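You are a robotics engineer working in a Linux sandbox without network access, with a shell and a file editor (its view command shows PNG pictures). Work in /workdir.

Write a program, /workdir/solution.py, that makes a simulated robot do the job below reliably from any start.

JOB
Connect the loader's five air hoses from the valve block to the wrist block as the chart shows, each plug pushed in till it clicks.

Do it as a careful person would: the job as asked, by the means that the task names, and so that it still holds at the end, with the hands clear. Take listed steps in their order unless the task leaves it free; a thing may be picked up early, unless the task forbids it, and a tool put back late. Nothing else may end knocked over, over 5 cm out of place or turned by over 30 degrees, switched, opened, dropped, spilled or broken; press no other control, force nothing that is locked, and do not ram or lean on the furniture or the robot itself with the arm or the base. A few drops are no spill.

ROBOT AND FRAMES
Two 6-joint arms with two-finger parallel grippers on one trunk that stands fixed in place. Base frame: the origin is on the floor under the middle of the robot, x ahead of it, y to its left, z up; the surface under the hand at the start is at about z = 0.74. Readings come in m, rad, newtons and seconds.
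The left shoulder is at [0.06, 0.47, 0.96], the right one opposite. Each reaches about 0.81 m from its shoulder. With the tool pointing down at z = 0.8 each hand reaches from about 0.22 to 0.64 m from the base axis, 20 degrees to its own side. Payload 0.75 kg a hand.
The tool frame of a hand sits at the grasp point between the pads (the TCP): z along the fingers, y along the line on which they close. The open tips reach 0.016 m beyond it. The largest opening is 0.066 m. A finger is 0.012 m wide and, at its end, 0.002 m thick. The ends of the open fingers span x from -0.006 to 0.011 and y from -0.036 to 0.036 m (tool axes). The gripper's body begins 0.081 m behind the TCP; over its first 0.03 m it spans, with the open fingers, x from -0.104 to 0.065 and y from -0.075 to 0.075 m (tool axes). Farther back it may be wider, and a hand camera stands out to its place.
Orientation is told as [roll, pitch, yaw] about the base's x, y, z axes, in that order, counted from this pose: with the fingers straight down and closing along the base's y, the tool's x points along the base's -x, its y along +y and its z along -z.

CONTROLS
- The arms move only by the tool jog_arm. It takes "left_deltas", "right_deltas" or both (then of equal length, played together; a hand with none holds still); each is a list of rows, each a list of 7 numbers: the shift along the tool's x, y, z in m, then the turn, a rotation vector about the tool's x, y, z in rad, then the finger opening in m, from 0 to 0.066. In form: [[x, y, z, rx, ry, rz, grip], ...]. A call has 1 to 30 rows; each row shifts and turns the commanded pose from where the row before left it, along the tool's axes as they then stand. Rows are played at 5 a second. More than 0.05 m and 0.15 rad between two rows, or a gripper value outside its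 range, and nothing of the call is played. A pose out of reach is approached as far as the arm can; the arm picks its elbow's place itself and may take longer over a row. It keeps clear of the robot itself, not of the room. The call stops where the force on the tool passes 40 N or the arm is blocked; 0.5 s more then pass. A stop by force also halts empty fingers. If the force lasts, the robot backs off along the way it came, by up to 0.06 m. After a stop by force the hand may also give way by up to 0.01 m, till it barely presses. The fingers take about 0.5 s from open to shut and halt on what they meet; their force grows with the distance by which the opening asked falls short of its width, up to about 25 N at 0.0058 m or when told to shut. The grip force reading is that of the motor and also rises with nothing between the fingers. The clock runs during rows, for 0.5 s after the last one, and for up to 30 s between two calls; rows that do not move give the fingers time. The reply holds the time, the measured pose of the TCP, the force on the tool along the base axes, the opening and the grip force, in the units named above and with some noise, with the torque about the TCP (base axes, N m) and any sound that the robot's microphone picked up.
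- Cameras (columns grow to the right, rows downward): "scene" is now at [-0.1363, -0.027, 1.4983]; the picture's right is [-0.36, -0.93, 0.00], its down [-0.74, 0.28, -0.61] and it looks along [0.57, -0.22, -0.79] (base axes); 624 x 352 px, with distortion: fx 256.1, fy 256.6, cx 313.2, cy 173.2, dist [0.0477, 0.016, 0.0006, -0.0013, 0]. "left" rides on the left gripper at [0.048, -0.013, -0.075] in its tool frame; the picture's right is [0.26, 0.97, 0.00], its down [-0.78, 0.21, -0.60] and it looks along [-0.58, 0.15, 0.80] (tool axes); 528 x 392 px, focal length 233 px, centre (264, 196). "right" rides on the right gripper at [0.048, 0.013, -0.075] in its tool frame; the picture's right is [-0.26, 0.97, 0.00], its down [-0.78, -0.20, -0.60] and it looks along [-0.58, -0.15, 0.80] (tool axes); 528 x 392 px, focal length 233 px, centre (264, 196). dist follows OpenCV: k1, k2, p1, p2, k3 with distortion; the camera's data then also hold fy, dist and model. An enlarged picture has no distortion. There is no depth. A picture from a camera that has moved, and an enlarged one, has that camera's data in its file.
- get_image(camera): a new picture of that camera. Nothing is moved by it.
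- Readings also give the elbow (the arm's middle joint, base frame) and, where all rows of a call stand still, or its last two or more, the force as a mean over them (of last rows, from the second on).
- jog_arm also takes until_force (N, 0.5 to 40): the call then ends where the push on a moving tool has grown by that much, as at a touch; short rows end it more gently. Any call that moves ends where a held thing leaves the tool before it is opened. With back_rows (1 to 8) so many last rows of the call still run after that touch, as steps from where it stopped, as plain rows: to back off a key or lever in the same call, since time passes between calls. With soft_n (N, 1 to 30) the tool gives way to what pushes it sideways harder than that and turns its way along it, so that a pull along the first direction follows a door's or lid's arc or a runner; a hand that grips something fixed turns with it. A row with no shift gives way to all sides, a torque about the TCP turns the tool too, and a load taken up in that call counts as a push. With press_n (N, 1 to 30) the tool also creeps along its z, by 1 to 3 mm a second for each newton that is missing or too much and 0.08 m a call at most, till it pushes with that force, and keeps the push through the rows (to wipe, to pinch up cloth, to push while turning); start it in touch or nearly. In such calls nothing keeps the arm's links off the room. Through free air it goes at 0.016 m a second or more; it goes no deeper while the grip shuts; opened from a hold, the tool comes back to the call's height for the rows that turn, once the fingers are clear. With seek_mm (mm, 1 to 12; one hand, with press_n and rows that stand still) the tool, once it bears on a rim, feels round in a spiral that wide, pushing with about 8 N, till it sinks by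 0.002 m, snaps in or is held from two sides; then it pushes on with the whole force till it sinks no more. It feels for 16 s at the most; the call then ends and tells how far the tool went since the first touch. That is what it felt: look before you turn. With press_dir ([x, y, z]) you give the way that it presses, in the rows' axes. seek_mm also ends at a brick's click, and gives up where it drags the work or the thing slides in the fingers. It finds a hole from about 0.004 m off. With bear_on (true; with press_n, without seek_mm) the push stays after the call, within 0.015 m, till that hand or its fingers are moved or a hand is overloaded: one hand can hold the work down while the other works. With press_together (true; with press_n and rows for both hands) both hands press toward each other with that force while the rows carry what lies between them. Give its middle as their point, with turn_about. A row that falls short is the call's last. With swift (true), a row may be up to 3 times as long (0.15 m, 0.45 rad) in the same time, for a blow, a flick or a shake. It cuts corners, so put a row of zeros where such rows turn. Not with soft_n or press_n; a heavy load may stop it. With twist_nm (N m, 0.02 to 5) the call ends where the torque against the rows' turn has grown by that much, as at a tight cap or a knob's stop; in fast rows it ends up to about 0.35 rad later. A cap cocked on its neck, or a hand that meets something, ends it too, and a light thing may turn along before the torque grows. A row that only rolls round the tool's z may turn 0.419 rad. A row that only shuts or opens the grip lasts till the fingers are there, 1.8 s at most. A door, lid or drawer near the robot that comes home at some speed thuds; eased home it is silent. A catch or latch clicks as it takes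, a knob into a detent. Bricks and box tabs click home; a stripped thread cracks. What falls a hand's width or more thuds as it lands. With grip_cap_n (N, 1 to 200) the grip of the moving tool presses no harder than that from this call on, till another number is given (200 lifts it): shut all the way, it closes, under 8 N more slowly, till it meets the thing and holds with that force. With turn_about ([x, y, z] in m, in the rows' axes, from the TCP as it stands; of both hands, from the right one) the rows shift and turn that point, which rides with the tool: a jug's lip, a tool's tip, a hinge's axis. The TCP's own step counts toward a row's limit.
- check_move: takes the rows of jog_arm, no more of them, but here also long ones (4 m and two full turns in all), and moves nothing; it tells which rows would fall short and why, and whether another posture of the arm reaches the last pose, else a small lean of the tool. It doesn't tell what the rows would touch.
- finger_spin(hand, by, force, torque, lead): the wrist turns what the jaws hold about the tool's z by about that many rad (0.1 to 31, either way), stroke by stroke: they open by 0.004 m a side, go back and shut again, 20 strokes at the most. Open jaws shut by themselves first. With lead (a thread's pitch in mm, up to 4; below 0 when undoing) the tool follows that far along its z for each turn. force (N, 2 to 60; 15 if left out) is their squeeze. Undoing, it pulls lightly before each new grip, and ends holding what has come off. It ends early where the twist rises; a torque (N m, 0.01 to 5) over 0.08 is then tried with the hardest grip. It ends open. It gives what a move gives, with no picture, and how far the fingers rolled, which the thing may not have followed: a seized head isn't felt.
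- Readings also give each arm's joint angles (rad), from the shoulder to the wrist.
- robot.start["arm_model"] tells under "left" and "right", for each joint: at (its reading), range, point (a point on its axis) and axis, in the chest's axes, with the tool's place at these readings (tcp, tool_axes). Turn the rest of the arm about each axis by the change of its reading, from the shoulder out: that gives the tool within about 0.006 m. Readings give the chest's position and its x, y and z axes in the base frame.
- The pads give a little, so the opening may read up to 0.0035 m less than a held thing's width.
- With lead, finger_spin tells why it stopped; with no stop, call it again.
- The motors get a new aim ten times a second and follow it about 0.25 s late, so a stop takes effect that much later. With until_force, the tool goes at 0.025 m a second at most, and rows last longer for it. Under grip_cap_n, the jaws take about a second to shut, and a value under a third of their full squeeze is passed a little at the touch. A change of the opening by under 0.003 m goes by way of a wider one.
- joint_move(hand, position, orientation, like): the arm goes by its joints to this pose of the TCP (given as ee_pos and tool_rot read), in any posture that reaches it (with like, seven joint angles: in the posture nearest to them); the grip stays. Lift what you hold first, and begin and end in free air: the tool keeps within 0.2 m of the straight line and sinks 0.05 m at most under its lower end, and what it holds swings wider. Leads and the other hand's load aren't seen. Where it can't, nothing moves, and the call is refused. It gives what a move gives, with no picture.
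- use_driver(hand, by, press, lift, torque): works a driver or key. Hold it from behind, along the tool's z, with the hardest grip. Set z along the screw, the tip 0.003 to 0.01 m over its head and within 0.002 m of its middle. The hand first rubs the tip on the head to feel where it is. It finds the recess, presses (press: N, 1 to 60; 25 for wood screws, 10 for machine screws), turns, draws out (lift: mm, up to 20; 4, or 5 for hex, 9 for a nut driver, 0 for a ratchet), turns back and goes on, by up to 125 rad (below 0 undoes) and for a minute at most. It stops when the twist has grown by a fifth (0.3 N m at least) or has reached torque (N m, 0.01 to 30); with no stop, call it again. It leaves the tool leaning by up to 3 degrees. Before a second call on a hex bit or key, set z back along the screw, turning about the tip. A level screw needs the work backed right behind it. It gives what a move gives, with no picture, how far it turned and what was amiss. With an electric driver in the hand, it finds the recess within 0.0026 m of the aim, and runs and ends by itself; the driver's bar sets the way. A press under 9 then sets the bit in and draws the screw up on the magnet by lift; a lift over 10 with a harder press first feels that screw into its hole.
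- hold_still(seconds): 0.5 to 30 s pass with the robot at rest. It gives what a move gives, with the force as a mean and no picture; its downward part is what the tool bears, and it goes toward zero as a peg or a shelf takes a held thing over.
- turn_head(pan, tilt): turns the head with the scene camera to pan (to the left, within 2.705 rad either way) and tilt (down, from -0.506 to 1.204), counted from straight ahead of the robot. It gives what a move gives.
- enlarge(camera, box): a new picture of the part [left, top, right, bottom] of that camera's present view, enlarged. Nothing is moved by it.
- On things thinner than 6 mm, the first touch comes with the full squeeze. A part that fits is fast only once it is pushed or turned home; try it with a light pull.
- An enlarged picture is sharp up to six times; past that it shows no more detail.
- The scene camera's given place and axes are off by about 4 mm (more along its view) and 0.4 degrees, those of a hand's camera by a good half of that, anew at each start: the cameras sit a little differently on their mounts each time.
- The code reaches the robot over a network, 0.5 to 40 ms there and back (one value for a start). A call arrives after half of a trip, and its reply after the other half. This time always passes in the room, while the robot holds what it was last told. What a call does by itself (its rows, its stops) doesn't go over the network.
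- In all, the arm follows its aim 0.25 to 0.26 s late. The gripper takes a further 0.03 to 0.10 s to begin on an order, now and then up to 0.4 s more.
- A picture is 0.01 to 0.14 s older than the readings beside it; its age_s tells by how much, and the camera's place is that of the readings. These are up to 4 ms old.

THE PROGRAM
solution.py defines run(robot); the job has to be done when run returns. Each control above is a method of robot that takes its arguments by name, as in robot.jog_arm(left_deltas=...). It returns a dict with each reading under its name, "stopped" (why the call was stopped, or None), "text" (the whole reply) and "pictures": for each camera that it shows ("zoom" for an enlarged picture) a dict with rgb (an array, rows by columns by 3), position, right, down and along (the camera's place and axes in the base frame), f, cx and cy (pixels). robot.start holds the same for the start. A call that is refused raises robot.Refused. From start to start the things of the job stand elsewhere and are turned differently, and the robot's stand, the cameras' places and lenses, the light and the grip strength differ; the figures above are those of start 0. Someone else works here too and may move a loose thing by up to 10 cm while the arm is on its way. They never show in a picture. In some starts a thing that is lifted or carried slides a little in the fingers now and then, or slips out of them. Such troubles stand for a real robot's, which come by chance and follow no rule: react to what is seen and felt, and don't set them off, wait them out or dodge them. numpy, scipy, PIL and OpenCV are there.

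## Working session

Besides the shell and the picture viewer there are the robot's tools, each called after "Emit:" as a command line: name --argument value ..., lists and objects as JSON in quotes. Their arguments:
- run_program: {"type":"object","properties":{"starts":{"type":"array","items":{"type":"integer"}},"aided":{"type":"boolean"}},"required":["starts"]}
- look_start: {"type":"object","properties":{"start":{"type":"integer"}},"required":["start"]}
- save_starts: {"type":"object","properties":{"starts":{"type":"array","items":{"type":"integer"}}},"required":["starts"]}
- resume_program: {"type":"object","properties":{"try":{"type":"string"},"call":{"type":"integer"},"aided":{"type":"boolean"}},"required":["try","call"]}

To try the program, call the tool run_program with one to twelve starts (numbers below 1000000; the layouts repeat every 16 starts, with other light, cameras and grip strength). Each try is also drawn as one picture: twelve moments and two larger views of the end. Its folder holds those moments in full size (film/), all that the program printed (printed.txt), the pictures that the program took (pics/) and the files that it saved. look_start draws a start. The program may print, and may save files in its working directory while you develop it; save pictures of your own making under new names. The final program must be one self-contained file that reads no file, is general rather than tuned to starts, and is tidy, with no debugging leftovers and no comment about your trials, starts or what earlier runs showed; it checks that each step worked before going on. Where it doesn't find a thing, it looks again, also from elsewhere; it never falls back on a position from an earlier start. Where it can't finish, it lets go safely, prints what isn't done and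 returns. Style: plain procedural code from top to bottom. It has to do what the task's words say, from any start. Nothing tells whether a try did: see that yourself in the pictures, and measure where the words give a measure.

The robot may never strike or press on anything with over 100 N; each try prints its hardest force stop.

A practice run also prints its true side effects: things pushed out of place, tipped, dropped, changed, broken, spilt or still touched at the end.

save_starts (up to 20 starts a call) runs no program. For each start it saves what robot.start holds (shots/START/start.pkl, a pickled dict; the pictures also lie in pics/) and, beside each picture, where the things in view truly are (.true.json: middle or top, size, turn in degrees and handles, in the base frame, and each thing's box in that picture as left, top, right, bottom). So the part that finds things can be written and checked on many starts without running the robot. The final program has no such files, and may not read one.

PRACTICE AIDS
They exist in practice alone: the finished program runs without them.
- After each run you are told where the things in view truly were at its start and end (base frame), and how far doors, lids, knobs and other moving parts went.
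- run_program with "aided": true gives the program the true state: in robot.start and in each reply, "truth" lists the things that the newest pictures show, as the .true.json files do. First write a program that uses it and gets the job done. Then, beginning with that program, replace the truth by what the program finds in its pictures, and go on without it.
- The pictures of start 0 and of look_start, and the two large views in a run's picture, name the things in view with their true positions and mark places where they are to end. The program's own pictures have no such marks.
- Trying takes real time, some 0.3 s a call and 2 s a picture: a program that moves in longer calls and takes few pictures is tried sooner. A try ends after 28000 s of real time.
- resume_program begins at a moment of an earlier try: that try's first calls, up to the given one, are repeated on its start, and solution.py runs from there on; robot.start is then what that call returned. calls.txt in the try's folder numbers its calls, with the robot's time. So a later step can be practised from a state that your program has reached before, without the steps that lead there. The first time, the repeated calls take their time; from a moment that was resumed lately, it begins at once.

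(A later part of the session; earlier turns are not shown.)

```bash
cd /workdir && sed -n 480,960p solution.py
```

```text
    return centre + 0.001 * (right * view['right'] + down * view['down'])


def snap_to_edges(view, slopes, centre, frame, widths):
    """Move a plug's outline onto the picture's edges, seeking them within widths (mm); gives (score, centre, frame)."""
    drift, doubt = np.zeros(6), np.array([0.01, 0.01, 0.01, 0.5, 0.12, 0.12])
    for width in widths:
        points, pixels, normals, pixels_per_mm = outline(view, centre, frame)
        offsets = np.linspace(-2.5, 2.5, 41) * width
        edge = edge_strength(slopes, pixels[:, None] + normals[:, None] * offsets[:, None] * pixels_per_mm, normals)
        before, at, after = edge[:, :-2], edge[:, 1:-1], edge[:, 2:]
        tops = at * (at >= before) * (at >= after)
        weights = tops * np.exp(-0.5 * (offsets[1:-1] / width) ** 2)
        best = np.arange(len(points)), weights.argmax(1)
        gaps = offsets[1:-1][best[1]] + (offsets[1] - offsets[0]) * vertex(before[best], at[best], after[best])
        motions = [*np.eye(3), *np.cross(np.eye(3)[:, None], points)]
        effect = np.array([((project(view, centre + (points + 1e-5 * motion) @ frame.T) - pixels) * normals).sum(1)
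                           for motion in motions]).T / (1e-5 * pixels_per_mm)
        step, noise = np.zeros(6), max(0.6 * width, 0.24)
        for _ in range(4):
            trusted = effect.T * weights[best] / (noise ** 2 + (gaps - effect @ step) ** 2)
            step = np.linalg.solve(trusted @ effect + np.diag(doubt ** -2), trusted @ gaps - drift / doubt ** 2)
        drift += step
        centre, frame = centre + frame @ step[:3], frame @ rotation(step[3:])
    return np.mean(tops[best] * np.exp(-0.5 * ((gaps - effect @ step) / 0.2) ** 2)), centre, frame


def fit_plug(view, guesses):
    """The plug's pose that fits the picture best, from guesses of (centre, axis), as (score, centre, frame)."""
    soft, sharp = picture_slopes(view, 1.8), picture_slopes(view, 1.0)
    starts = [(centre, frame_along(axis, roll)) for centre, axis in guesses for roll in np.radians(range(0, 60, 10))]
    rough = [snap_to_edges(view, sharp, slide_to_edges(view, soft, centre, frame), frame, (1.0, 0.7, 0.5))
             for centre, frame in starts]
    rough.sort(key=lambda fit: -fit[0])
    fine = [snap_to_edges(view, sharp, centre, frame, (0.7, 0.5, 0.35, 0.25)) for _, centre, frame in rough[:3]]
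    return max(fine, key=lambda fit: fit[0])


def standing_out(view, block, mouth):
    """How far the plug in a port stands out from where it is when fully home."""
    ahead, left, _ = block['frame'].T
    slopes, centre, scores = picture_slopes(view, 0.8), mouth - HEX_HALF * ahead, []
    outs, asides = np.meshgrid(np.arange(-0.004, 0.011, 0.0002), np.linspace(-0.001, 0.001, 7))
    shifts = asides.reshape(-1, 1) * left - outs.reshape(-1, 1) * ahead
    for roll in np.radians(range(0, 60, 6)):
        frame = frame_along(ahead, roll)
        points, _, normals, _ = outline(view, centre, frame)
        outside = points[:, 0] < HEX_HALF + 1e-4
        places = (centre + points[outside] @ frame.T)[:, None] + shifts
        scores.append(edge_strength(slopes, project(view, places), normals[outside]).mean(0).reshape(outs.shape))
    best = np.max(scores, (0, 1))
    return np.average(outs[0], weights=np.maximum(best - best.max() + 0.05, 0))


def fit_ring(view, block, mouth):
    """Where the view puts the ring that should lie around the mouth; None if too little of it shows."""
    left, res, radius = block['frame'][:, 1], 0.0002, RING_RADIUS
    brass = blur(brassiness(rectify(view, mouth + 0.025 * (left + UP), -left, -UP, 251, 251, res)), 1.2)
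    angles = np.radians(np.arange(0, 360, 5))
    spokes = np.c_[np.cos(angles), np.sin(angles)]

    def ridge(centres):
        inner, on, outer = [sample(brass, 125 + (centres[:, None] + (radius + offset) * spokes) / res)
                            for offset in (-0.0024, 0, 0.0024)]
        return on - np.maximum(inner, outer)

    steps = np.arange(-0.011, 0.0111, 0.0005)
    centres = np.stack(np.meshgrid(steps, steps), -1).reshape(-1, 2)
    centre = centres[np.clip(ridge(centres), 0, 0.3).sum(1).argmax()]
    radii = radius + np.linspace(-0.0026, 0.0026, 27)
    for _ in range(3):
        heights = ridge(centre[None])[0]
        shown = heights > max(0.06, 0.45 * np.percentile(heights, 85))
        if shown.sum() < 16:
            return None
        profiles = sample(brass, 125 + (centre + radii[:, None] * spokes[shown, None]) / res)
        mass = np.maximum(profiles - (profiles[:, 13] - 0.6 * heights[shown])[:, None], 0)
        gaps, effect = mass @ radii / mass.sum(1) - radius, np.c_[spokes[shown], np.full(shown.sum(), radius)]
        step = least_squares(lambda trial: np.r_[(effect @ trial - gaps) / 0.0002, trial[2] / 0.01], np.zeros(3),
                             loss='soft_l1', x_scale=[0.001, 0.001, 0.1]).x
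        centre = centre + step[:2]
    if abs(step[2]) > 0.045 or np.std(effect @ step - gaps) > 0.0003:
        return None
    return view['position'] + (mouth - centre[0] * left - centre[1] * UP - view['position']) / (1 + step[2])


# ---------------------------------------------------------------- the hands

def new_hand(robot, name):
    """All that is kept about one hand; error is how far it truly is from its reading, as a shift and a turn."""
    model = robot.start['arm_model'][name]
    joints = {key: np.array(model[key], float)[JOINTS] for key in ('at', 'range', 'point', 'axis')}
    u, _, v = np.linalg.svd(np.array(model['tool_axes']).T)
    hand = {'robot': robot, 'name': name, 'reply': robot.start, 'error': np.zeros(6), 'errors': [], 'grip': WIDE_OPEN,
            'middle': None, 'depths': [], 'clicked': False, 'joints': joints, 'tool': (np.array(model['tcp']), u @ v)}
    position, frame = tool_pose(hand)
    view = robot.start['pictures'][name]
    hand['camera'] = {**view, 'position': frame.T @ (view['position'] - position),
                      **{axis: frame.T @ view[axis] for axis in ('right', 'down', 'along')}}
    return hand


def reading(hand, name):
    return np.array(hand['reply'][hand['name'] + '_' + name])


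def tool_pose(hand):
    """Where the TCP and the tool's frame truly are, as far as is known."""
    frame = Rotation.from_euler('xyz', reading(hand, 'tool_rot')).as_matrix() @ TOOL_DOWN
    return reading(hand, 'ee_pos') + hand['error'][:3], rotation(hand['error'][3:]) @ frame


def tool_frame(axis, pitch, roll):
    """The tool over a plug with this axis: its fingers lean toward the nose by pitch, then it rolls about the axis."""
    return frame_along(axis, roll) @ rotation([0, -pitch, 0]) @ TOOL_DOWN


def arm_pose(hand, angles):
    """The TCP, the tool's frame, the Jacobian and the joints' places at these angles."""
    joints, start = hand['joints'], hand['robot'].start
    turn, offset = np.array(start['chest axes']).T, np.array(start['chest position'])
    axes, points = [], []
    for axis, point, angle in zip(joints['axis'], joints['point'], angles - joints['at']):
        axes.append(turn @ axis)
        points.append(turn @ point + offset)
        turn = turn @ rotation(axis * angle)
        offset = points[-1] - turn @ point
    tcp = turn @ hand['tool'][0] + offset
    return tcp, turn @ hand['tool'][1], np.c_[np.cross(axes, tcp - points), axes].T, np.array(points)


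def strain(hand, position, frame):
    """How awkward a pose is for the arm: 0 with room to spare, infinite if it is out of reach."""
    position, frame = position - hand['error'][:3], rotation(-hand['error'][3:]) @ frame
    angles = hand['joints']['at'].copy()
    tcp, _, _, points = arm_pose(hand, angles)
    stretch = np.linalg.norm(position - frame[:, 2] * np.linalg.norm(tcp - points[4]) - points[1])
    if stretch > FULL_STRETCH:
        return np.inf
    for _ in range(25):
        tcp, tool, jacobian, _ = arm_pose(hand, angles)
        miss = np.r_[position - tcp, rotation_vector(frame @ tool.T)]
        if np.abs(miss).max() < 1e-3:
            break
        step = np.linalg.solve(jacobian.T @ jacobian + 1e-5 * np.eye(6), jacobian.T @ miss)
        angles += step * min(1, 0.35 / np.abs(step).max())
    low, high = hand['joints']['range'].T
    if np.abs(miss).max() > 1e-3 or np.any(angles < low + 0.1) or np.any(angles > high - 0.1) or angles[4] < 0.25:
        return np.inf
    return ramp(stretch, FULL_STRETCH - 0.04, FULL_STRETCH) ** 2 + ramp(angles[4], 0.7, 0.25) ** 2


def rows_for(frame, travel, turn, grip, step):
    """Rows that shift a tool with this frame by travel and turn it by turn, both along the base axes."""
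    count = int(max(1, np.ceil(np.linalg.norm(travel) / step), np.ceil(np.linalg.norm(turn) / (0.1 + step))))
    return [np.r_[(rotation(turn * k / count) @ frame).T @ travel / count, frame.T @ turn / count, grip].tolist()
            for k in range(count)]


def shift(hand, travel, turn=np.zeros(3), step=0.03, rest=0, **options):
    """Move the hand's command by a travel and a turn; False if the arm was stopped or fell short."""
    unturn, reached = rotation(-hand['error'][3:]), True
    rows = rows_for(unturn @ tool_pose(hand)[1], travel, unturn @ turn, hand['grip'], step)
    rows += [[0, 0, 0, 0, 0, 0, hand['grip']]] * rest
    for first in range(0, len(rows), 30):
        hand['reply'] = hand['robot'].jog_arm(**{hand['name'] + '_deltas': rows[first:first + 30]}, **options)
        hand['clicked'] |= any(sound in str(hand['reply'].get('heard')) for sound in ('snap', 'click'))
        reached &= 'out of reach' not in hand['reply']['text']
        if hand['reply']['stopped']:
            return False
    return reached


def move(hand, position, frame, step=0.03):
    """Go to a pose; where the arm falls short on the way, go on for a bit without turning and try again."""
    for _ in range(5):
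        now, turned = tool_pose(hand)
        if shift(hand, position - now, rotation_vector(frame @ turned.T), step) or hand['reply']['stopped']:
            return
        rest = position - tool_pose(hand)[0]
        if np.linalg.norm(rest) < 0.025:
            return
        shift(hand, 0.4 * rest * [1, 1, 0], step=step)


def glide(hand, position, frame, axis):
    """A slow step along an axis toward a pose, taking out most of the hand's offset from that line."""
    now, turned = tool_pose(hand)
    miss = position - now
    return shift(hand, 0.7 * miss + 0.3 * axis * (miss @ axis), 0.7 * rotation_vector(frame @ turned.T), 0.004)


def set_grip(hand, opening, **options):
    hand['grip'] = opening
    shift(hand, np.zeros(3), rest=2, **options)


def holds_plug(hand):
    return hand['grip'] == 0 and 0.011 < reading(hand, 'opening') < 0.019


def in_reach(hand, poses):
    """Whether the robot itself finds that the hand can go through these poses."""
    rows, unturn, (now, turned) = [], rotation(-hand['error'][3:]), tool_pose(hand)
    for position, frame in poses:
        rows += rows_for(unturn @ turned, position - now, unturn @ rotation_vector(frame @ turned.T), hand['grip'], 4)
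        now, turned = position, frame
    text = hand['robot'].check_move(**{hand['name'] + '_deltas': rows})['text']
    return 'every row is in reach' in text


def park(hand):
    """Take the empty hand out of the scene camera's view of the table, and go back to its usual error."""
    if hand['errors']:
        hand['error'] = np.median(hand['errors'], 0)
    goal = np.array([0.30, 0.44 if hand['name'] == 'left' else -0.46, 1.02])
    height = tool_pose(hand)[0][2]
    if height < 0.87:
        shift(hand, UP * (0.89 - height))
    for _ in range(3):
        if np.linalg.norm(tool_pose(hand)[0] - goal) > 0.025:
            move(hand, goal, TOOL_DOWN, 0.04)


# ---------------------------------------------------------------- looking

def zoom(robot, camera, view, point, angle):
    """An enlarged picture around a point, reaching about an angle to either side; view tells where the camera is."""
    size = np.array(view['rgb'].shape[1::-1])
    half = size / 2 * min(1, 2 * angle * view['f'] / size[0])
    middle = np.clip(project(view, point), half, size - half)
    box = np.r_[middle - half, middle + half].astype(int).tolist()
    return robot.enlarge(camera=camera, box=box)['pictures']['zoom']


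def hand_view(hand, point=None, angle=None):
    """The hand camera's picture with the hand's error put right: all of it, or enlarged around a point."""
    position, frame = tool_pose(hand)
    if point is None:
        view = hand['robot'].get_image(camera=hand['name'])['pictures'][hand['name']]
    else:
        view = zoom(hand['robot'], hand['name'], hand['camera'], frame.T @ (point - position), angle)
    view = corrected(view, hand['error'], reading(hand, 'ee_pos'))
    if point is None and mat_colour(view) is not None:
        hand['mat'] = mat_colour(view)
    return view


def update_error(hand, blocks):
    """Measure the hand's error anew against the blocks; False if they didn't show well enough."""
    change = locate_hand(hand_view(hand), blocks, tool_pose(hand)[0])
    if change is not None:
        turn = rotation_vector(rotation(change[3:]) @ rotation(hand['error'][3:]))
        hand['error'] = np.r_[hand['error'][:3] + change[:3], turn]
        hand['errors'].append(hand['error'].copy())
    return change is not None


def survey(robot):
    """Find both blocks and read the chart, turning the head elsewhere if need be; None if that fails."""
    for pan, tilt in ((-0.08, 0.85), (0.1, 0.8), (-0.3, 0.8)):
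        robot.turn_head(pan=pan, tilt=tilt)
        scene = robot.get_image(camera='scene')['pictures']['scene']
        ahead = np.array([0.55, 0.9 * np.sin(pan), 0.8])
        wide = zoom(robot, 'scene', scene, ahead, 0.45)
        blocks = [measure_block(zoom(robot, 'scene', scene, centre + 0.01, 0.2), centre, yaw)
                  for _, centre, yaw in find_port_rows(wide, ahead)]
        mat = mat_colour(wide)
        if mat is None or len(blocks) < 2 or None in blocks:
            continue
        behind = (blocks[0]['centre'] + blocks[1]['centre']) / 2 + 0.22 * blocks[0]['frame'][:, 0] + 0.09 * UP
        for aside, angle in ((0, 0.3), (0.12, 0.3), (-0.12, 0.3), (0, 0.5)):
            middle = behind + aside * blocks[0]['frame'][:, 1]
            chart = read_chart(zoom(robot, 'scene', scene, middle, angle), mat, blocks, middle)
            if chart:
                return {'scene': scene, 'mat': mat, 'blocks': blocks, 'chart': chart, 'seated': set(), 'home': {}}
    return None


def calibrate(hand, block, blocks):
    """Show the hand its block, from one place after another, till its error is known."""
    ahead, left, _ = block['frame'].T
    for back, aside, height, pitch in ((0.065, 0, 0.085, 0.45), (0.08, 0.03, 0.11, 0.35), (0.08, -0.03, 0.09, 0.55)):
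        move(hand, block['centre'] - back * ahead + aside * left + height * UP, tool_frame(ahead, pitch, 0), 0.04)
        if update_error(hand, blocks):
            return True
    return False


def plugs_in(maps, cell):
    """The plugs of unfinished hoses that lie in front of the blocks."""
    block = cell['blocks'][0]
    colours = [colour for colour in COLOURS if not {(colour, 0), (colour, 1)} <= cell['seated']]
    return [plug for colour in colours for plug in find_plugs(maps, colour)
            if (plug['centre'] - block['centre']) @ block['frame'][:, 0] < 0]


def plugs_from_head(robot, cell):
    """Map the table anew through the head's camera; gives the plugs that lie on it."""
    valve, wrist = [block['centre'] * [1, 1, 0] + [-0.16, 0, LYING_Z] for block in cell['blocks']]
    views = [zoom(robot, 'scene', cell['scene'], point, 0.31) for point in (valve + [0, 0.03, 0], wrist - [0, 0.08, 0])]
    cell['table'] = table_maps(views, cell['mat'], (valve + wrist) / 2 - [0.01, 0.02, 0], (0.38, 0.9))
    return plugs_in(cell['table'], cell)


def plugs_from_hand(hand, cell, aside):
    """Look straight down beside the robot's deck, which hides the table's near edge from the head."""
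    side = HANDS.index(hand['name'])
    position = np.array([0.27, cell['blocks'][side]['centre'][1] + (1 - 2 * side) * aside, 0.98])
    move(hand, position, tool_frame(np.array([1.0, 0, 0]), -0.1, 0), 0.04)
    return plugs_in(table_maps([hand_view(hand)], hand['mat'], position + [0.05, 0, 0], (0.4, 0.56)), cell)


def plugs_in_ports(robot, cell):
    """For each end whose port shows a plug of the right colour, how far that plug stands out."""
    outs = {}
    for side, block in enumerate(cell['blocks']):
        ahead, left, _ = block['frame'].T
        view = zoom(robot, 'scene', cell['scene'], block['centre'] - 0.01 * ahead, 0.2)
        for colour in COLOURS:
            mouth = mouth_of(cell, (colour, side))
            strip = colour_maps(rectify(view, mouth + 0.004 * left, -left, -ahead, 9, 50, 0.001), cell['mat'])
            body, ferrule = strip[colour][6:21].mean(), strip['brass'][20:, 3:6].mean()
            if body > 0.5 and ferrule > 0.08:
                outs[colour, side] = standing_out(view, block, mouth)
    return outs


# ---------------------------------------------------------------- planning

def gripper_points(opening):
    """Points on the outside of the fingers, of the rail and of the camera, in the tool's frame."""
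    points = [(x * (0.006 + 0.28 * up), y * (opening / 2 + 0.002 + 0.4 * up), FINGER_TIP - up)
              for up in np.arange(0, 0.08, 0.008) for x in (-1, 0, 1) for y in (-1, 1)]
    points += [(x, y, -0.079) for x in (-0.025, 0.025) for y in np.linspace(-0.08, 0.08, 9)]
    return np.array(points + [(x, y, -0.078) for x in (-0.104, 0.07) for y in (-0.035, 0, 0.035)])


def clearance(cell, position, frame):
    """How far the gripper stays from the blocks and from the plugs that are seated in them."""
    points, gaps = position + gripper_points(0.026) @ frame.T, []
    for side, block in enumerate(cell['blocks']):
        x, y, z = ((points - block['centre']) @ block['frame']).T
        for front, half_width, top in ((0, 0.114, BLOCK_TOP), (-0.005, 0.136, TABLE_Z + 0.007 - PORT_Z)):
            gaps.append(np.max([front - x, np.abs(y) - half_width, z - top], 0).min())
        for port in [cell['chart'][colour][side] for colour, end in cell['seated'] if end == side]:
            from_axis = np.linalg.norm([np.minimum(x + 0.036, 0), y - (2 - port) * PORT_PITCH, z], axis=0)
            gaps.append(from_axis.min() - 0.009)
    return min(gaps)


def grasp_pose(hand, plug, pitch, roll):
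    """The tool's pose with its fingertips on the table, either side of a lying plug."""
    axis = unit(plug['frame'][:, 0] * [1, 1, 0])
    frame = tool_frame(axis, pitch, roll)
    tips = plug['centre'] - 0.0015 * axis - (hand['middle'] or 0) * frame[:, 1] - 0.003 * frame_along(axis, roll)[:, 2]
    return tips - FINGER_TIP * frame[:, 2], frame


def plan_insertion(hand, cell, end, pitch):
    """The least awkward roll of the hand at an end's port, as (cost, roll); the cost is infinite if none will do."""
    ahead, mouth, options = cell['blocks'][end[1]]['frame'][:, 0], mouth_of(cell, end), [(np.inf, 0)]
    for roll in np.radians(range(-40, 41, 8)):
        frame = tool_frame(ahead, pitch, roll)
        position = mouth - HEX_HALF * ahead - frame @ USUAL_HOLD
        room = clearance(cell, position, frame)
        if room > 0.003:
            cost = 4 * roll ** 2 + 2 * ramp(room, 0.007, 0.003)
            options.append((cost + max(strain(hand, position + lead * ahead, frame) for lead in (-0.045, 0.015)), roll))
    return min(options)


def plan_grasps(hand, cell, plug):
    """The ways in which a hand can take a plug, best first, as (cost, pitch, roll)."""
    options = []
    for pitch in PITCHES:
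        for roll in np.radians(range(-32, 33, 8)):
            position, frame = grasp_pose(hand, plug, pitch, roll)
            room = clearance(cell, position, frame)
            if room > 0.002:
                cost = 8 * roll ** 2 + 2 * abs(pitch - PITCHES[0]) + 3 * ramp(room, 0.012, 0.002)
                options.append((cost + strain(hand, position, frame), pitch, roll))
    return sorted(option for option in options if option[0] < np.inf)


def approach(position, frame):
    """The poses on the way down to a grasp."""
    hover = position - HOVER * frame[:, 2]
    return [(np.r_[hover[:2], 0.89], frame), (hover, frame), (position, frame)]


def can_grasp(hand, position, frame):
    """Whether the robot finds a grasp in reach, with some room to spare toward the table and its own body."""
    return in_reach(hand, approach(position + 0.006 * frame[:, 2] - [0.005, 0, 0], frame))


def plan_job(hands, cell, plug, end):
    """The hand, pitch and roll with which a plug is best taken; None if no hand can take it.

    A hand that can't reach the port comes last: it only brings the plug to where the other one can take over.
    """
    options = []
    for k, hand in enumerate(hands):
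        grasps = plan_grasps(hand, cell, plug)
        insertions = {pitch: plan_insertion(hand, cell, end, pitch)[0] for pitch in {grasp[1] for grasp in grasps}}
        options += [(cost + min(insertions[pitch], 8) + 0.5 * (hand['name'] != HANDS[end[1]]), k, pitch, roll)
                    for cost, pitch, roll in grasps]
    for cost, k, pitch, roll in sorted(options)[:25]:
        if can_grasp(hands[k], *grasp_pose(hands[k], plug, pitch, roll)):
            return hands[k], pitch, roll
    return None


def assign_ends(cell, plugs):
    """The lying plugs by the end (colour, block) that each is to be: the one more to the left goes to the valves."""
    ends = {}
    for plug in reversed(plugs):
        sides = [side for side in (0, 1) if (plug['colour'], side) not in cell['seated']]
        twins = [other for other in plugs if other['colour'] == plug['colour'] and other is not plug]
        leftward = plug['centre'][1] - twins[0]['centre'][1] if twins else plug['frame'][1, 0]
        ends[plug['colour'], sides[0] if leftward > 0 else sides[-1]] = plug
    return ends


def lying_place(cell, plug, seated, end):
    """Where an end's plug lies with these ends seated: it is drawn along if the hose's other end goes far."""
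    other = other_end(end)
    excess = np.linalg.norm(plug['centre'] - mouth_of(cell, other)) - 0.9 * HOSE_LENGTH
    return plug['centre'] - max(excess, 0) * (other in seated - cell['seated']) * plug['frame'][:, 0]


def hose_end(cell, plugs, seated, end):
    """Where a hose leaves an end's plug, and how it sets out.

    A hidden plug is put where its hose last shows or, if that runs on past the near edge, at its full length.
    """
    if end in seated:
        ahead = cell['blocks'][end[1]]['frame'][:, 0]
        return mouth_of(cell, end) + (FERRULE_END - HEX_HALF) * ahead, -ahead - 0.3 * UP
    if end in plugs:
        axis = plugs[end]['frame'][:, 0]
        return lying_place(cell, plugs[end], seated, end) + FERRULE_END * axis, -0.5 * axis
    other = other_end(end)
    anchor = plugs[other]['centre'] if other in plugs else mouth_of(cell, other)
    points = np.vstack([find_hose(cell['table'], end[0])[0], anchor + 0.001 * UP])
    last = points[np.linalg.norm(points - anchor, axis=1).argmax()]
    if last[0] < NEAR_EDGE + 0.03:
        last = np.r_[(anchor + (HOSE_LENGTH + 0.06) * unit(last - anchor))[:2], LYING_Z]
    return last, np.zeros(3)


def hose_curve(cell, plugs, seated, colour):
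    """Points along the course that a hose is likely to take with these ends seated."""
    (start, out), (finish, back) = [hose_end(cell, plugs, seated, (colour, side)) for side in (0, 1)]
    t = np.linspace(0, 1, 60)[:, None]
    for bulge in np.arange(0.04, 0.3, 0.01):
        curve = ((1 - t) ** 3 * start + 3 * (1 - t) ** 2 * t * (start + bulge * out)
                 + 3 * (1 - t) * t ** 2 * (finish + bulge * back) + t ** 3 * finish)
        if np.linalg.norm(np.diff(curve, axis=0), axis=1).sum() > HOSE_LENGTH:
            break
    return curve


def covering_risks(cell, plugs):
    """For each plug, the risk of meeting plugs under other hoses if it goes first and the rest in their best order."""
    cases = [(end, drawn) for end in plugs for drawn in (False, True)]
    places = np.array([lying_place(cell, plugs[end], ENDS if drawn else set(), end) for end, drawn in cases])
    risks = {}
    for colour in COLOURS:
        foreign = np.array([end[0] != colour for end, _ in cases])
        risks[colour, ()] = foreign * ramp(values_at(cell['table'], (colour, 'gap'), places)[:, 0], 0.02, 0.011)
        for sides in ((0,), (1,), (0, 1)):
            if all((colour, side) in plugs for side in sides):
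                curve = hose_curve(cell, plugs, cell['seated'] | {(colour, side) for side in sides}, colour)
                gaps = np.linalg.norm((curve - places[:, None])[..., :2], axis=2).min(1)
                risks[colour, sides] = foreign * 0.6 * np.exp(-(gaps / 0.03) ** 2)
    least, totals = {frozenset(plugs): 0}, {}
    for count in reversed(range(len(plugs))):
        for taken in map(frozenset, combinations(plugs, count)):
            risk = sum(risks[colour, tuple(side for side in (0, 1) if (colour, side) in taken)] for colour in COLOURS)
            totals = {end: risk[cases.index((end, other_end(end) in taken))] + least[taken | {end}]
```

```bash
cd /workdir && sed -n 960,1441p solution.py
```

```text
            totals = {end: risk[cases.index((end, other_end(end) in taken))] + least[taken | {end}]
                      for end in plugs.keys() - taken}
            least[taken] = min(totals.values())
    return totals


# ---------------------------------------------------------------- taking a plug

def close_maps(hand, point):
    """The hand camera's view of the table around a point, and its colour maps."""
    view = hand_view(hand, point, 0.55)
    mat = mat_colour(view)
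    return view, table_maps([view], hand['mat'] if mat is None else mat, point, (0.16, 0.16))


def landing_rooms(maps, plug):
    """For each landing (a shift along the plug, with its opening), how clear of other hoses the fingers come down."""
    heading, rooms = np.arctan2(plug['frame'][1, 0], plug['frame'][0, 0]), {}
    for along, opening in LANDINGS.items():
        tips = 1000 * along + np.array([-10, -5, 0, 5, 10]), (500 * opening + 2) * np.array([-1, -0.5, 0.5, 1])
        rooms[along] = min(values_at(maps, (other, 'gap'), plug['centre'], heading, *tips).min()
                           for other in COLOURS if other != plug['colour'])
    return rooms


def look_closely(hand, plug):
    """The plug as the hand's camera now finds it, with the room at each landing; None if it doesn't show there."""
    view, maps = close_maps(hand, plug['centre'])
    near = [found for found in find_plugs(maps, plug['colour']) if same_plug(found, plug)][:1]
    guesses = near + [plug] * ('rooms' in plug)
    if not guesses:
        return None
    score, centre, frame = fit_plug(view, [(guess['centre'], guess['frame'][:, 0]) for guess in guesses])
    seen = {**guesses[-1], 'centre': centre, 'frame': frame} if score > (0.33 if near else 0.4) else guesses[-1]
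    return seen if 'rooms' in seen else {**seen, 'rooms': landing_rooms(maps, near[0])}


def measure_hold(hand, view):
    """Find how the plug sits in the fingers; False if it doesn't show there."""
    position, frame = tool_pose(hand)
    centre, axis = position + frame @ hand['held'][0], frame @ hand['held'][1]
    score, centre_now, plug = fit_plug(view, [(centre, axis)])
    if score < 0.52:
        slid = [(centre + along * axis, rotation(tip * frame[:, 1]) @ axis)
                for along in (-0.008, 0, 0.008) for tip in (-0.2, 0, 0.2)]
        score, centre_now, plug = fit_plug(view, slid)
    if score > 0.45:
        hand['held'] = frame.T @ (centre_now - position), frame.T @ plug[:, 0]
    return score > 0.45


def held_view(hand):
    position, frame = tool_pose(hand)
    return hand_view(hand, position + frame @ (hand['held'][0] + 0.008 * hand['held'][1]), 0.38)


def touch_down(hand, position, frame):
    """Go along the fingers toward a pose and on till they stop on something; gives how far the command overshot."""
    down, stalls = frame[:, 2], 0
    depth = (tool_pose(hand)[0] - position) @ down
    for _ in range(16):
        aim = np.clip(-0.009, depth + 0.003, depth + 0.008)
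        going, before = glide(hand, position + aim * down, frame, down), depth
        depth = (tool_pose(hand)[0] - position) @ down
        stalls = stalls + 1 if depth - before < 0.001 else 0
        if not going or stalls == 6 or reading(hand, 'force')[2] > (6 if stalls else 9):
            break
    return 0.003 * max(stalls, 1) * going


def part_hoses(hand, cell, plug, pitch, roll):
    """Set the fingertips down where other hoses leave room, spread them and draw them along to the plug's sides."""
    position, frame = grasp_pose(hand, plug, pitch, roll)
    axis, down = unit(plug['frame'][:, 0] * [1, 1, 0]), frame[:, 2]
    options = [along for along in LANDINGS if along == 0 or (clearance(cell, position + along * axis, frame) > 0.004
                                                             and strain(hand, position + along * axis, frame) < np.inf)]
    along = max(options, key=lambda along: min(plug['rooms'][along], 0.004) - 0.03 * abs(along))
    move(hand, position + along * axis - 0.045 * down, frame, 0.01)
    hand['grip'] = LANDINGS[along]
    overshoot = touch_down(hand, position + along * axis, frame)
    rise = 0.002 + (HALF_OPEN - hand['grip']) / 2 * abs(np.tan(roll))
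    height = (position + along * axis - tool_pose(hand)[0]) @ down + rise
    hand['grip'] = HALF_OPEN
    shift(hand, -(overshoot + rise) * down, step=0.004, rest=1)
    for rest in np.linspace(along, 0, 2 + round(abs(along) / 0.01))[1:]:
        glide(hand, position + rest * axis - height * down, frame, axis)


def pick_up(hand, cell, plug, end, pitch, roll, parting):
    """Take a plug from the table and lift it; False if it isn't seen to sit in the fingers after that."""
    hand['grip'] = HALF_OPEN
    for pose in approach(*grasp_pose(hand, plug, pitch, roll))[:2]:
        move(hand, *pose, 0.04)
    plug = look_closely(hand, plug)
    plan = plug and plan_job([hand], cell, plug, end)
    if not plan:
        return False
    position, frame = grasp_pose(hand, plug, *plan[1:])
    if parting and plug['rooms'][0] < 0.003:
        part_hoses(hand, cell, plug, *plan[1:])
    else:
        move(hand, position - 0.025 * frame[:, 2], frame, 0.01)
    plug = look_closely(hand, plug)
    position, frame = grasp_pose(hand, plug, *plan[1:])
    hand['grip'] = 0.027 if hand['middle'] is None else 0.023
    touch_down(hand, position, frame)
    set_grip(hand, 0)
    position, turned = tool_pose(hand)
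    hand['held'] = turned.T @ (plug['centre'] - position), turned.T @ unit(plug['frame'][:, 0] * [1, 1, 0])
    if holds_plug(hand):
        shift(hand, -0.03 * frame[:, 2], step=0.008)
    if not (holds_plug(hand) and measure_hold(hand, held_view(hand))):
        return False
    hand['middle'] = hand['held'][0][1]
    hand['depths'].append(hand['held'][0][2])
    return True


def let_go(hand, opening=0.026, **options):
    """Open the fingers and draw them back."""
    set_grip(hand, opening, **options)
    shift(hand, -0.05 * tool_pose(hand)[1][:, 2], step=0.012)


# ---------------------------------------------------------------- freeing a plug by its hose

def places_around(point, reach):
    steps = np.arange(-reach, reach + 0.001, 0.01)
    return np.r_[point[:2], LYING_Z] + np.stack(np.meshgrid(steps, steps, 0), -1).reshape(-1, 3)


def room_at(cell, colour, places):
    """How far places on the table lie from the hoses of other colours and from the work area's edges, up to 0.04."""
    valve, wrist = [block['centre'] for block in cell['blocks']]
    x, y, _ = places.T
    gaps = [values_at(cell['table'], (other, 'gap'), places)[:, 0] for other in COLOURS if other != colour]
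    gaps += [x - NEAR_EDGE, valve[0] - 0.05 - x, valve[1] + 0.15 - y, y - wrist[1] + 0.15]
    return np.minimum(np.min(gaps, 0), 0.04)


def open_place(cell, colour, spot, plug, anchor):
    """Where to take a spot of a hose so that its plug, trailing behind, comes to lie in the open; None if nowhere."""
    goals = places_around(spot, 0.24 if plug[0] < NEAR_EDGE else 0.1)
    length, distances = np.linalg.norm(plug - spot), np.linalg.norm(plug - goals, axis=1)[:, None] + 1e-6
    trailing = goals + (plug - goals) * np.minimum(length / distances, 1)
    room = np.min([room_at(cell, colour, trailing), room_at(cell, colour, goals) + 0.025,
                   np.linalg.norm(trailing - plug, axis=1)], 0)
    travels = np.linalg.norm(goals - spot, axis=1)
    tether = np.maximum(np.linalg.norm(spot - anchor) - 0.03 * travels, HOSE_LENGTH - 0.03 - 1.2 * length)
    farthest = cell['blocks'][0]['centre'][0] - 0.075
    allowed = (np.linalg.norm(goals - anchor, axis=1) <= tether) & (goals[:, 0] < farthest)
    score = np.where(allowed, room - 0.05 * travels, -1)
    return goals[score.argmax()] if score.max() > min(0, plug[0] - NEAR_EDGE + 0.02) else None


def hose_pose(hand, spot, heading):
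    """The tool's pose with its fingertips on the table, either side of a hose."""
    frame = tool_frame(rotation(UP * heading)[:, 0], 0.17, 0)
    return spot - (hand['middle'] or 0) * frame[:, 1] - 0.005 * UP - FINGER_TIP * frame[:, 2], frame


def plan_pull(hands, cell, plugs, end, skip):
    """A hand, a free spot on the hose near an end's plug, the heading there and the way to pull it; None if none is."""
    plug, anchor = [hose_end(cell, plugs, cell['seated'], (end[0], side))[0] for side in (end[1], 1 - end[1])]
    spots, headings, gaps = find_hose(cell['table'], end[0])
    distances = np.linalg.norm(spots - plug, axis=1)
    tried = 0.02 * skip
    for k in np.argsort(distances):
        if gaps[k] < 0.011 or distances[k] < tried + 0.015 or np.linalg.norm(spots[k] - anchor) < 0.1:
            continue
        tried = distances[k]
        goal = open_place(cell, end[0], spots[k], plug, anchor)
        if goal is None:
            continue
        options = []
        for index, hand in enumerate(hands):
            for heading in (headings[k], headings[k] + np.pi):
                poses = [hose_pose(hand, place, heading) for place in (spots[k], goal)]
                if min(clearance(cell, *pose) for pose in poses) > 0.005:
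                    cost = max(strain(hand, *pose) for pose in poses) + 0.5 * (index != end[1])
                    options.append((cost, index, heading))
        for cost, index, heading in sorted(options):
            if cost < np.inf and all(can_grasp(hands[index], *hose_pose(hands[index], place, heading))
                                     for place in (spots[k], goal)):
                return hands[index], spots[k], heading, goal - spots[k]
    return None


def pull_hose(hand, colour, spot, heading, travel):
    """Pinch a hose at a spot and carry it over the others, so lightly that it slides if it snags."""
    hand['grip'] = HALF_OPEN
    for pose in approach(*hose_pose(hand, spot, heading))[:2]:
        move(hand, *pose, 0.04)
    for height in (0.025, 0.02):
        spots, headings, gaps = find_hose(close_maps(hand, spot)[1], colour)
        distances = np.linalg.norm(spots - spot, axis=1) + (gaps < 0.009)
        if distances.min(initial=1) > 0.025:
            return
        k = (distances - 0.5 * np.minimum(gaps, 0.02)).argmin()
        spot, heading = spots[k], heading + (headings[k] - heading + np.pi / 2) % np.pi - np.pi / 2
        position, frame = hose_pose(hand, spot, heading)
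        move(hand, position - height * frame[:, 2], frame, 0.01)
    hand['grip'] = opening = float(np.clip(2 * gaps[k] - 0.012, 0.016, HALF_OPEN))
    shift(hand, -touch_down(hand, position, frame) * frame[:, 2])
    for height in (0, 0.003, 0.015, 0.027):
        if height:
            set_grip(hand, opening, grip_cap_n=200)
            glide(hand, position + height * UP, frame, UP)
        set_grip(hand, 0, grip_cap_n=4)
        if 0.001 < reading(hand, 'opening') < 0.008:
            for way in (0.055 * UP, travel + 0.055 * UP, travel + 0.015 * UP):
                move(hand, position + way, frame, 0.008)
            break
    let_go(hand, opening, grip_cap_n=200)


# ---------------------------------------------------------------- plugging it in

def nose_pose(hand, tip, axis, roll):
    """The tool's pose that puts the held plug's nose at a point, along an axis."""
    centre, held_axis = hand['held']
    frame = frame_along(axis, roll) @ (TOOL_DOWN @ frame_along(held_axis * [-1, 1, -1])).T
    return tip - frame @ (centre + NOSE_TIP * held_axis), frame


def nose_offset(hand, block, mouth):
    """The held plug's nose from a port's mouth, in the block's frame."""
    position, frame = tool_pose(hand)
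    return block['frame'].T @ (position + frame @ (hand['held'][0] + NOSE_TIP * hand['held'][1]) - mouth)


def sight(hand, block, mouth):
    """Measure the plug and the port's ring in one picture, and take their offset up into the hand's error."""
    view = held_view(hand)
    if not holds_plug(hand) or not measure_hold(hand, view):
        return False
    ring = fit_ring(view, block, mouth)
    if ring is not None:
        hand['error'][:3] += mouth - ring
    return True


def yielding(hand, force):
    """How far the command must lie beyond the tool (travel, turn) for the soft joints to put this force on the plug."""
    jacobian = arm_pose(hand, reading(hand, 'joint angles')[JOINTS])[2]
    wrench = np.r_[force, np.cross(tool_pose(hand)[1] @ hand['held'][0], force)]
    return np.split(jacobian @ (jacobian.T @ wrench / JOINT_STIFFNESS), 2)


def push_home(hand, block, mouth, roll, lead, limit):
    """Push the entered plug along its axis, harder step by step up to limit, till it clicks and sits; then ease off.

    The push is given up if the plug hasn't gone in by lead under a light one, is cocked, or slides in the fingers.
    """
    ahead, force = block['frame'][:, 0], 0
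    entered, *aside = nose_offset(hand, block, mouth)
    line, before, depth = mouth + block['frame'][:, 1:] @ np.clip(aside, -0.001, 0.001), entered - 0.0015, entered
    while force < limit:
        now, turned = tool_pose(hand)
        position, frame = nose_pose(hand, line + depth * ahead, ahead, roll)
        travel, turn = yielding(hand, 2 * ahead)
        if not shift(hand, travel + (depth - before) * ahead + 0.5 * (position - now),
                     turn + 0.3 * rotation_vector(frame @ turned.T), 0.004, rest=1):
            return
        force, before = force + 2, depth
        depth, *aside = nose_offset(hand, block, mouth)
        if hand['clicked']:
            limit = min(limit, force + 2, SETTLING_PUSH)
        stuck = (force == 8 and depth < entered + lead) or (force >= 10 and np.hypot(*aside) > 0.0045)
        if stuck or depth > HOME_DEPTH + 0.006 or reading(hand, 'force') @ ahead < -32:
            break
    shift(hand, *yielding(hand, -force * ahead), 0.005)


def holds_well(hand, cell, end, roll):
    """Whether the plug sits firmly in the fingers, and so that they stay clear of the block when it is home."""
    ahead = cell['blocks'][end[1]]['frame'][:, 0]
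    room = clearance(cell, *nose_pose(hand, mouth_of(cell, end) + HOME_DEPTH * ahead, ahead, roll))
    along, _, depth = hand['held'][0]
    return room > 0.002 and along > -0.011 and depth < max(0.021, min(hand['depths'][:-1], default=0) + 0.005)


def plug_in(hand, cell, end):
    """Carry the held plug to an end's port and push it in till it clicks; False if it didn't."""
    block, mouth = cell['blocks'][end[1]], mouth_of(cell, end)
    ahead = block['frame'][:, 0]
    cost, roll = plan_insertion(hand, cell, end, np.arcsin(hand['held'][1][2]))
    if cost == np.inf or not holds_well(hand, cell, end, roll):
        return False
    above, frame = nose_pose(hand, mouth - 0.035 * ahead + 0.07 * UP, ahead, roll)
    start = tool_pose(hand)[0]
    shift(hand, np.r_[0.2 * (above - start)[:2], above[2] - start[2]], step=0.02)
    if holds_plug(hand):
        move(hand, above, frame, 0.025)
    if not holds_plug(hand):
        return False
    update_error(hand, cell['blocks'])
    for higher in (0, 0, 0.0015, -0.0015):
        aim = mouth + higher * UP
        move(hand, *nose_pose(hand, aim - 0.036 * ahead, ahead, roll), 0.015)
        hand['clicked'] = False
        for depth in (-0.03, -0.023, -0.017, -0.012, -0.008, -0.005, -0.002, 0.001, 0.004, 0.006):
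            glide(hand, *nose_pose(hand, aim + depth * ahead, ahead, roll), ahead)
            if depth in (-0.03, -0.012) and not (sight(hand, block, mouth) and holds_well(hand, cell, end, roll)):
                return False
        for _ in range(2):
            depth, *aside = nose_offset(hand, block, mouth)
            if depth > 0.002 and np.hypot(*aside) > 0.002:
                glide(hand, *nose_pose(hand, mouth + (depth - 0.001) * ahead, ahead, roll), ahead)
        if nose_offset(hand, block, mouth)[0] > 0.002:
            push_home(hand, block, mouth, roll, 0.0015, HARDEST_PUSH)
        if hand['clicked']:
            return True
        shift(hand, -0.025 * ahead, step=0.004)
    return False


def lay_down(hand, cell, plug, end):
    """Set the held plug on a free part of the table: near where it lay or, for the other hand, toward its port."""
    shift(hand, UP * max(0, 0.86 - tool_pose(hand)[0][2]), step=0.02)
    target = mouth_of(cell, end)
    axes = [rotation(UP * heading * (1 - 2 * end[1]))[:, 0] for heading in np.radians((80, 45, 10))]
    if plan_insertion(hand, cell, end, PITCHES[0])[0] < np.inf:
        target, axes = plug['centre'], [plug['frame'][:, 0]] + axes
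    goals = places_around(target, 0.3)
    score = (room_at(cell, end[0], goals) - 0.1 * np.linalg.norm(goals - target, axis=1)
             - np.maximum(np.linalg.norm(goals - mouth_of(cell, other_end(end)), axis=1) - 0.85 * HOSE_LENGTH, 0))
    poses = (nose_pose(hand, goal + NOSE_TIP * axis, axis, 0) for goal in goals[np.argsort(-score)] for axis in axes)
    position, frame = next((pose for pose in poses if strain(hand, *pose) < 0.5 and clearance(cell, *pose) > 0.01),
                           tool_pose(hand))
    for pose in approach(position, frame)[:2]:
        move(hand, *pose, 0.025)
    touch_down(hand, position, frame)


def press_again(hand, cell, end, out):
    """Take hold of a plug that stands out of its port and push it home."""
    block, mouth, pitch = cell['blocks'][end[1]], mouth_of(cell, end), PITCHES[0]
    ahead, roll = block['frame'][:, 0], plan_insertion(hand, cell, end, pitch)[1]
    centre = mouth - (HEX_HALF + out) * ahead
    hand['held'] = USUAL_HOLD + [0, hand['middle'] or 0, 0], np.array([-np.cos(pitch), 0, np.sin(pitch)])
    hand['grip'], hand['clicked'] = 0.032, False
    position, frame = nose_pose(hand, centre + NOSE_TIP * ahead, ahead, roll)
    for pose in approach(position, frame)[:2]:
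        move(hand, *pose, 0.04)
    update_error(hand, cell['blocks'])
    move(hand, position - 0.025 * frame[:, 2], frame, 0.01)
    score, seen, _ = fit_plug(hand_view(hand, centre, 0.5), [(centre, ahead)])
    if score > 0.45:
        hand['error'][:3] += centre - seen
    for height in (0.016, 0.008, 0.003, 0):
        glide(hand, position - height * frame[:, 2], frame, frame[:, 2])
    set_grip(hand, 0)
    if holds_plug(hand):
        position, frame = tool_pose(hand)
        hand['held'] = frame.T @ (centre - position), frame.T @ ahead
        push_home(hand, block, mouth, roll, -np.inf, SETTLING_PUSH if out < 0.0025 else HARDEST_PUSH)
    let_go(hand)


# ---------------------------------------------------------------- the job

def choose_job(hands, cell, plugs, misses):
    """The free plug to take next, with its end and plan; None if there is none.

    Of a hose's two plugs, one near the table's edge goes first, as the hose pushes the other one a little.
    """
    ranks = covering_risks(cell, plugs) if plugs else {}
    for end, plug in plugs.items():
        ranks[end] += 0.3 * misses[end] - 0.5 * plug['centre'][0] - 0.05 * (other_end(end) in cell['seated'])
        if other_end(end) in plugs:
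            ranks[end] += 0.1 * ramp(plugs[other_end(end)]['centre'][0], NEAR_EDGE + 0.01, NEAR_EDGE - 0.03)
    for end in sorted(ranks, key=ranks.get):
        plan = misses[end] < MOST_MISSES and plan_job(hands, cell, plugs[end], end)
        if plan:
            return plugs[end], end, plan
    return None


def search_near_edge(hands, cell, found):
    """The plugs that the head found, and those that the hands find where it can't see, by their ends."""
    for aside in (0.03, 0.13):
        for side, hand in enumerate(hands):
            missing = ENDS - cell['seated'] - assign_ends(cell, found).keys()
            if any(end[1] == side or aside > 0.1 for end in missing):
                found = found + [plug for plug in plugs_from_hand(hand, cell, aside)
                                 if not any(same_plug(plug, other) for other in found)]
                park(hand)
    return assign_ends(cell, found)


def free_a_plug(hands, cell, plugs, pulls):
    """Draw one of the remaining plugs into the open by its hose; False if there is no way to."""
    for end in sorted(ENDS - cell['seated'], key=lambda end: (pulls[end], end)):
        plan = plan_pull(hands, cell, plugs, end, pulls[end] % 3)
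        pulls[end] += 1
        if plan:
            pull_hose(plan[0], end[0], *plan[1:])
            park(plan[0])
            return True
    return False


def connect_end(hand, cell, plug, end, pitch, roll, parting):
    """Take a plug to its port; False, with the plug on the table again, if it didn't click home."""
    seated = False
    try:
        seated = pick_up(hand, cell, plug, end, pitch, roll, parting) and plug_in(hand, cell, end)
    finally:
        if holds_plug(hand) and not seated:
            lay_down(hand, cell, plug, end)
        if hand['grip'] == 0:
            let_go(hand)
    return seated


def loose_plugs(robot, cell):
    """Note which ports are taken; gives how far each plug stands out that isn't where it was when it clicked."""
    outs = plugs_in_ports(robot, cell)
    cell['seated'] = set(outs)
    cell['home'] = {end: np.clip(outs[end], -0.0005, 0.0005) if out is None else out
                    for end, out in cell['home'].items() if end in outs}
    return {end: out for end, out in outs.items() if out > cell['home'].get(end, -np.inf) + 0.0012}


def connect_hoses(robot, hands, cell):
    """Plug in one end after another, looking anew before each, till the head's camera finds them all home."""
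    misses, pulls, presses, idle = Counter(), Counter(), Counter(), 0
    for _ in range(MOST_ROUNDS):
        loose = {end: out for end, out in loose_plugs(robot, cell).items() if presses[end] < 3}
        if loose:
            end = min(loose)
            hand = min(hands, key=lambda hand: plan_insertion(hand, cell, end, PITCHES[0]))
            press_again(hand, cell, end, loose[end])
            presses[end] += 1
            cell['home'][end] = None if hand['clicked'] else cell['home'].get(end, 0) + 0.0004
            park(hand)
            continue
        if cell['seated'] == ENDS or idle == MOST_IDLE_ROUNDS:
            return
        found = plugs_from_head(robot, cell)
        plugs = assign_ends(cell, found)
        job = choose_job(hands, cell, plugs, misses)
        if not job or other_end(job[1]) not in cell['seated'] | plugs.keys():
            plugs = search_near_edge(hands, cell, found)
            job = choose_job(hands, cell, plugs, misses)
        if job:
            plug, end, (hand, pitch, roll) = job
            misses[end] += 1
            if connect_end(hand, cell, plug, end, pitch, roll, parting=misses[end] != 2):
                cell['home'][end] = None
                misses.clear()
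            park(hand)
        else:
            idle += not free_a_plug(hands, cell, plugs, pulls)
            misses.clear()


def run(robot):
    hands = [new_hand(robot, name) for name in HANDS]
    for hand in hands:
        park(hand)
    cell = survey(robot)
    if cell is None:
        print('No hose is connected: the blocks or the chart were not found.')
        return
    for hand, block in zip(hands, cell['blocks']):
        known = calibrate(hand, block, cell['blocks'])
        park(hand)
        if not known:
            print(f"No hose is connected: the {hand['name']} hand's camera didn't find its block.")
            return
    try:
        connect_hoses(robot, hands, cell)
    except robot.Refused as refusal:
        print(f'Stopped early, as the robot refused a call: {refusal}')
        for hand in hands:
            let_go(hand)
            park(hand)
    loose = loose_plugs(robot, cell)
    for colour, side in sorted(ENDS - cell['seated'] | loose.keys()):
        print(f'Not done: the {colour} hose is not plugged into the {BLOCK_NAMES[side]} block.')
```

```bash
cd /workdir && cp solution.py tmp/final_v2.py
```

```text
(no output)
```

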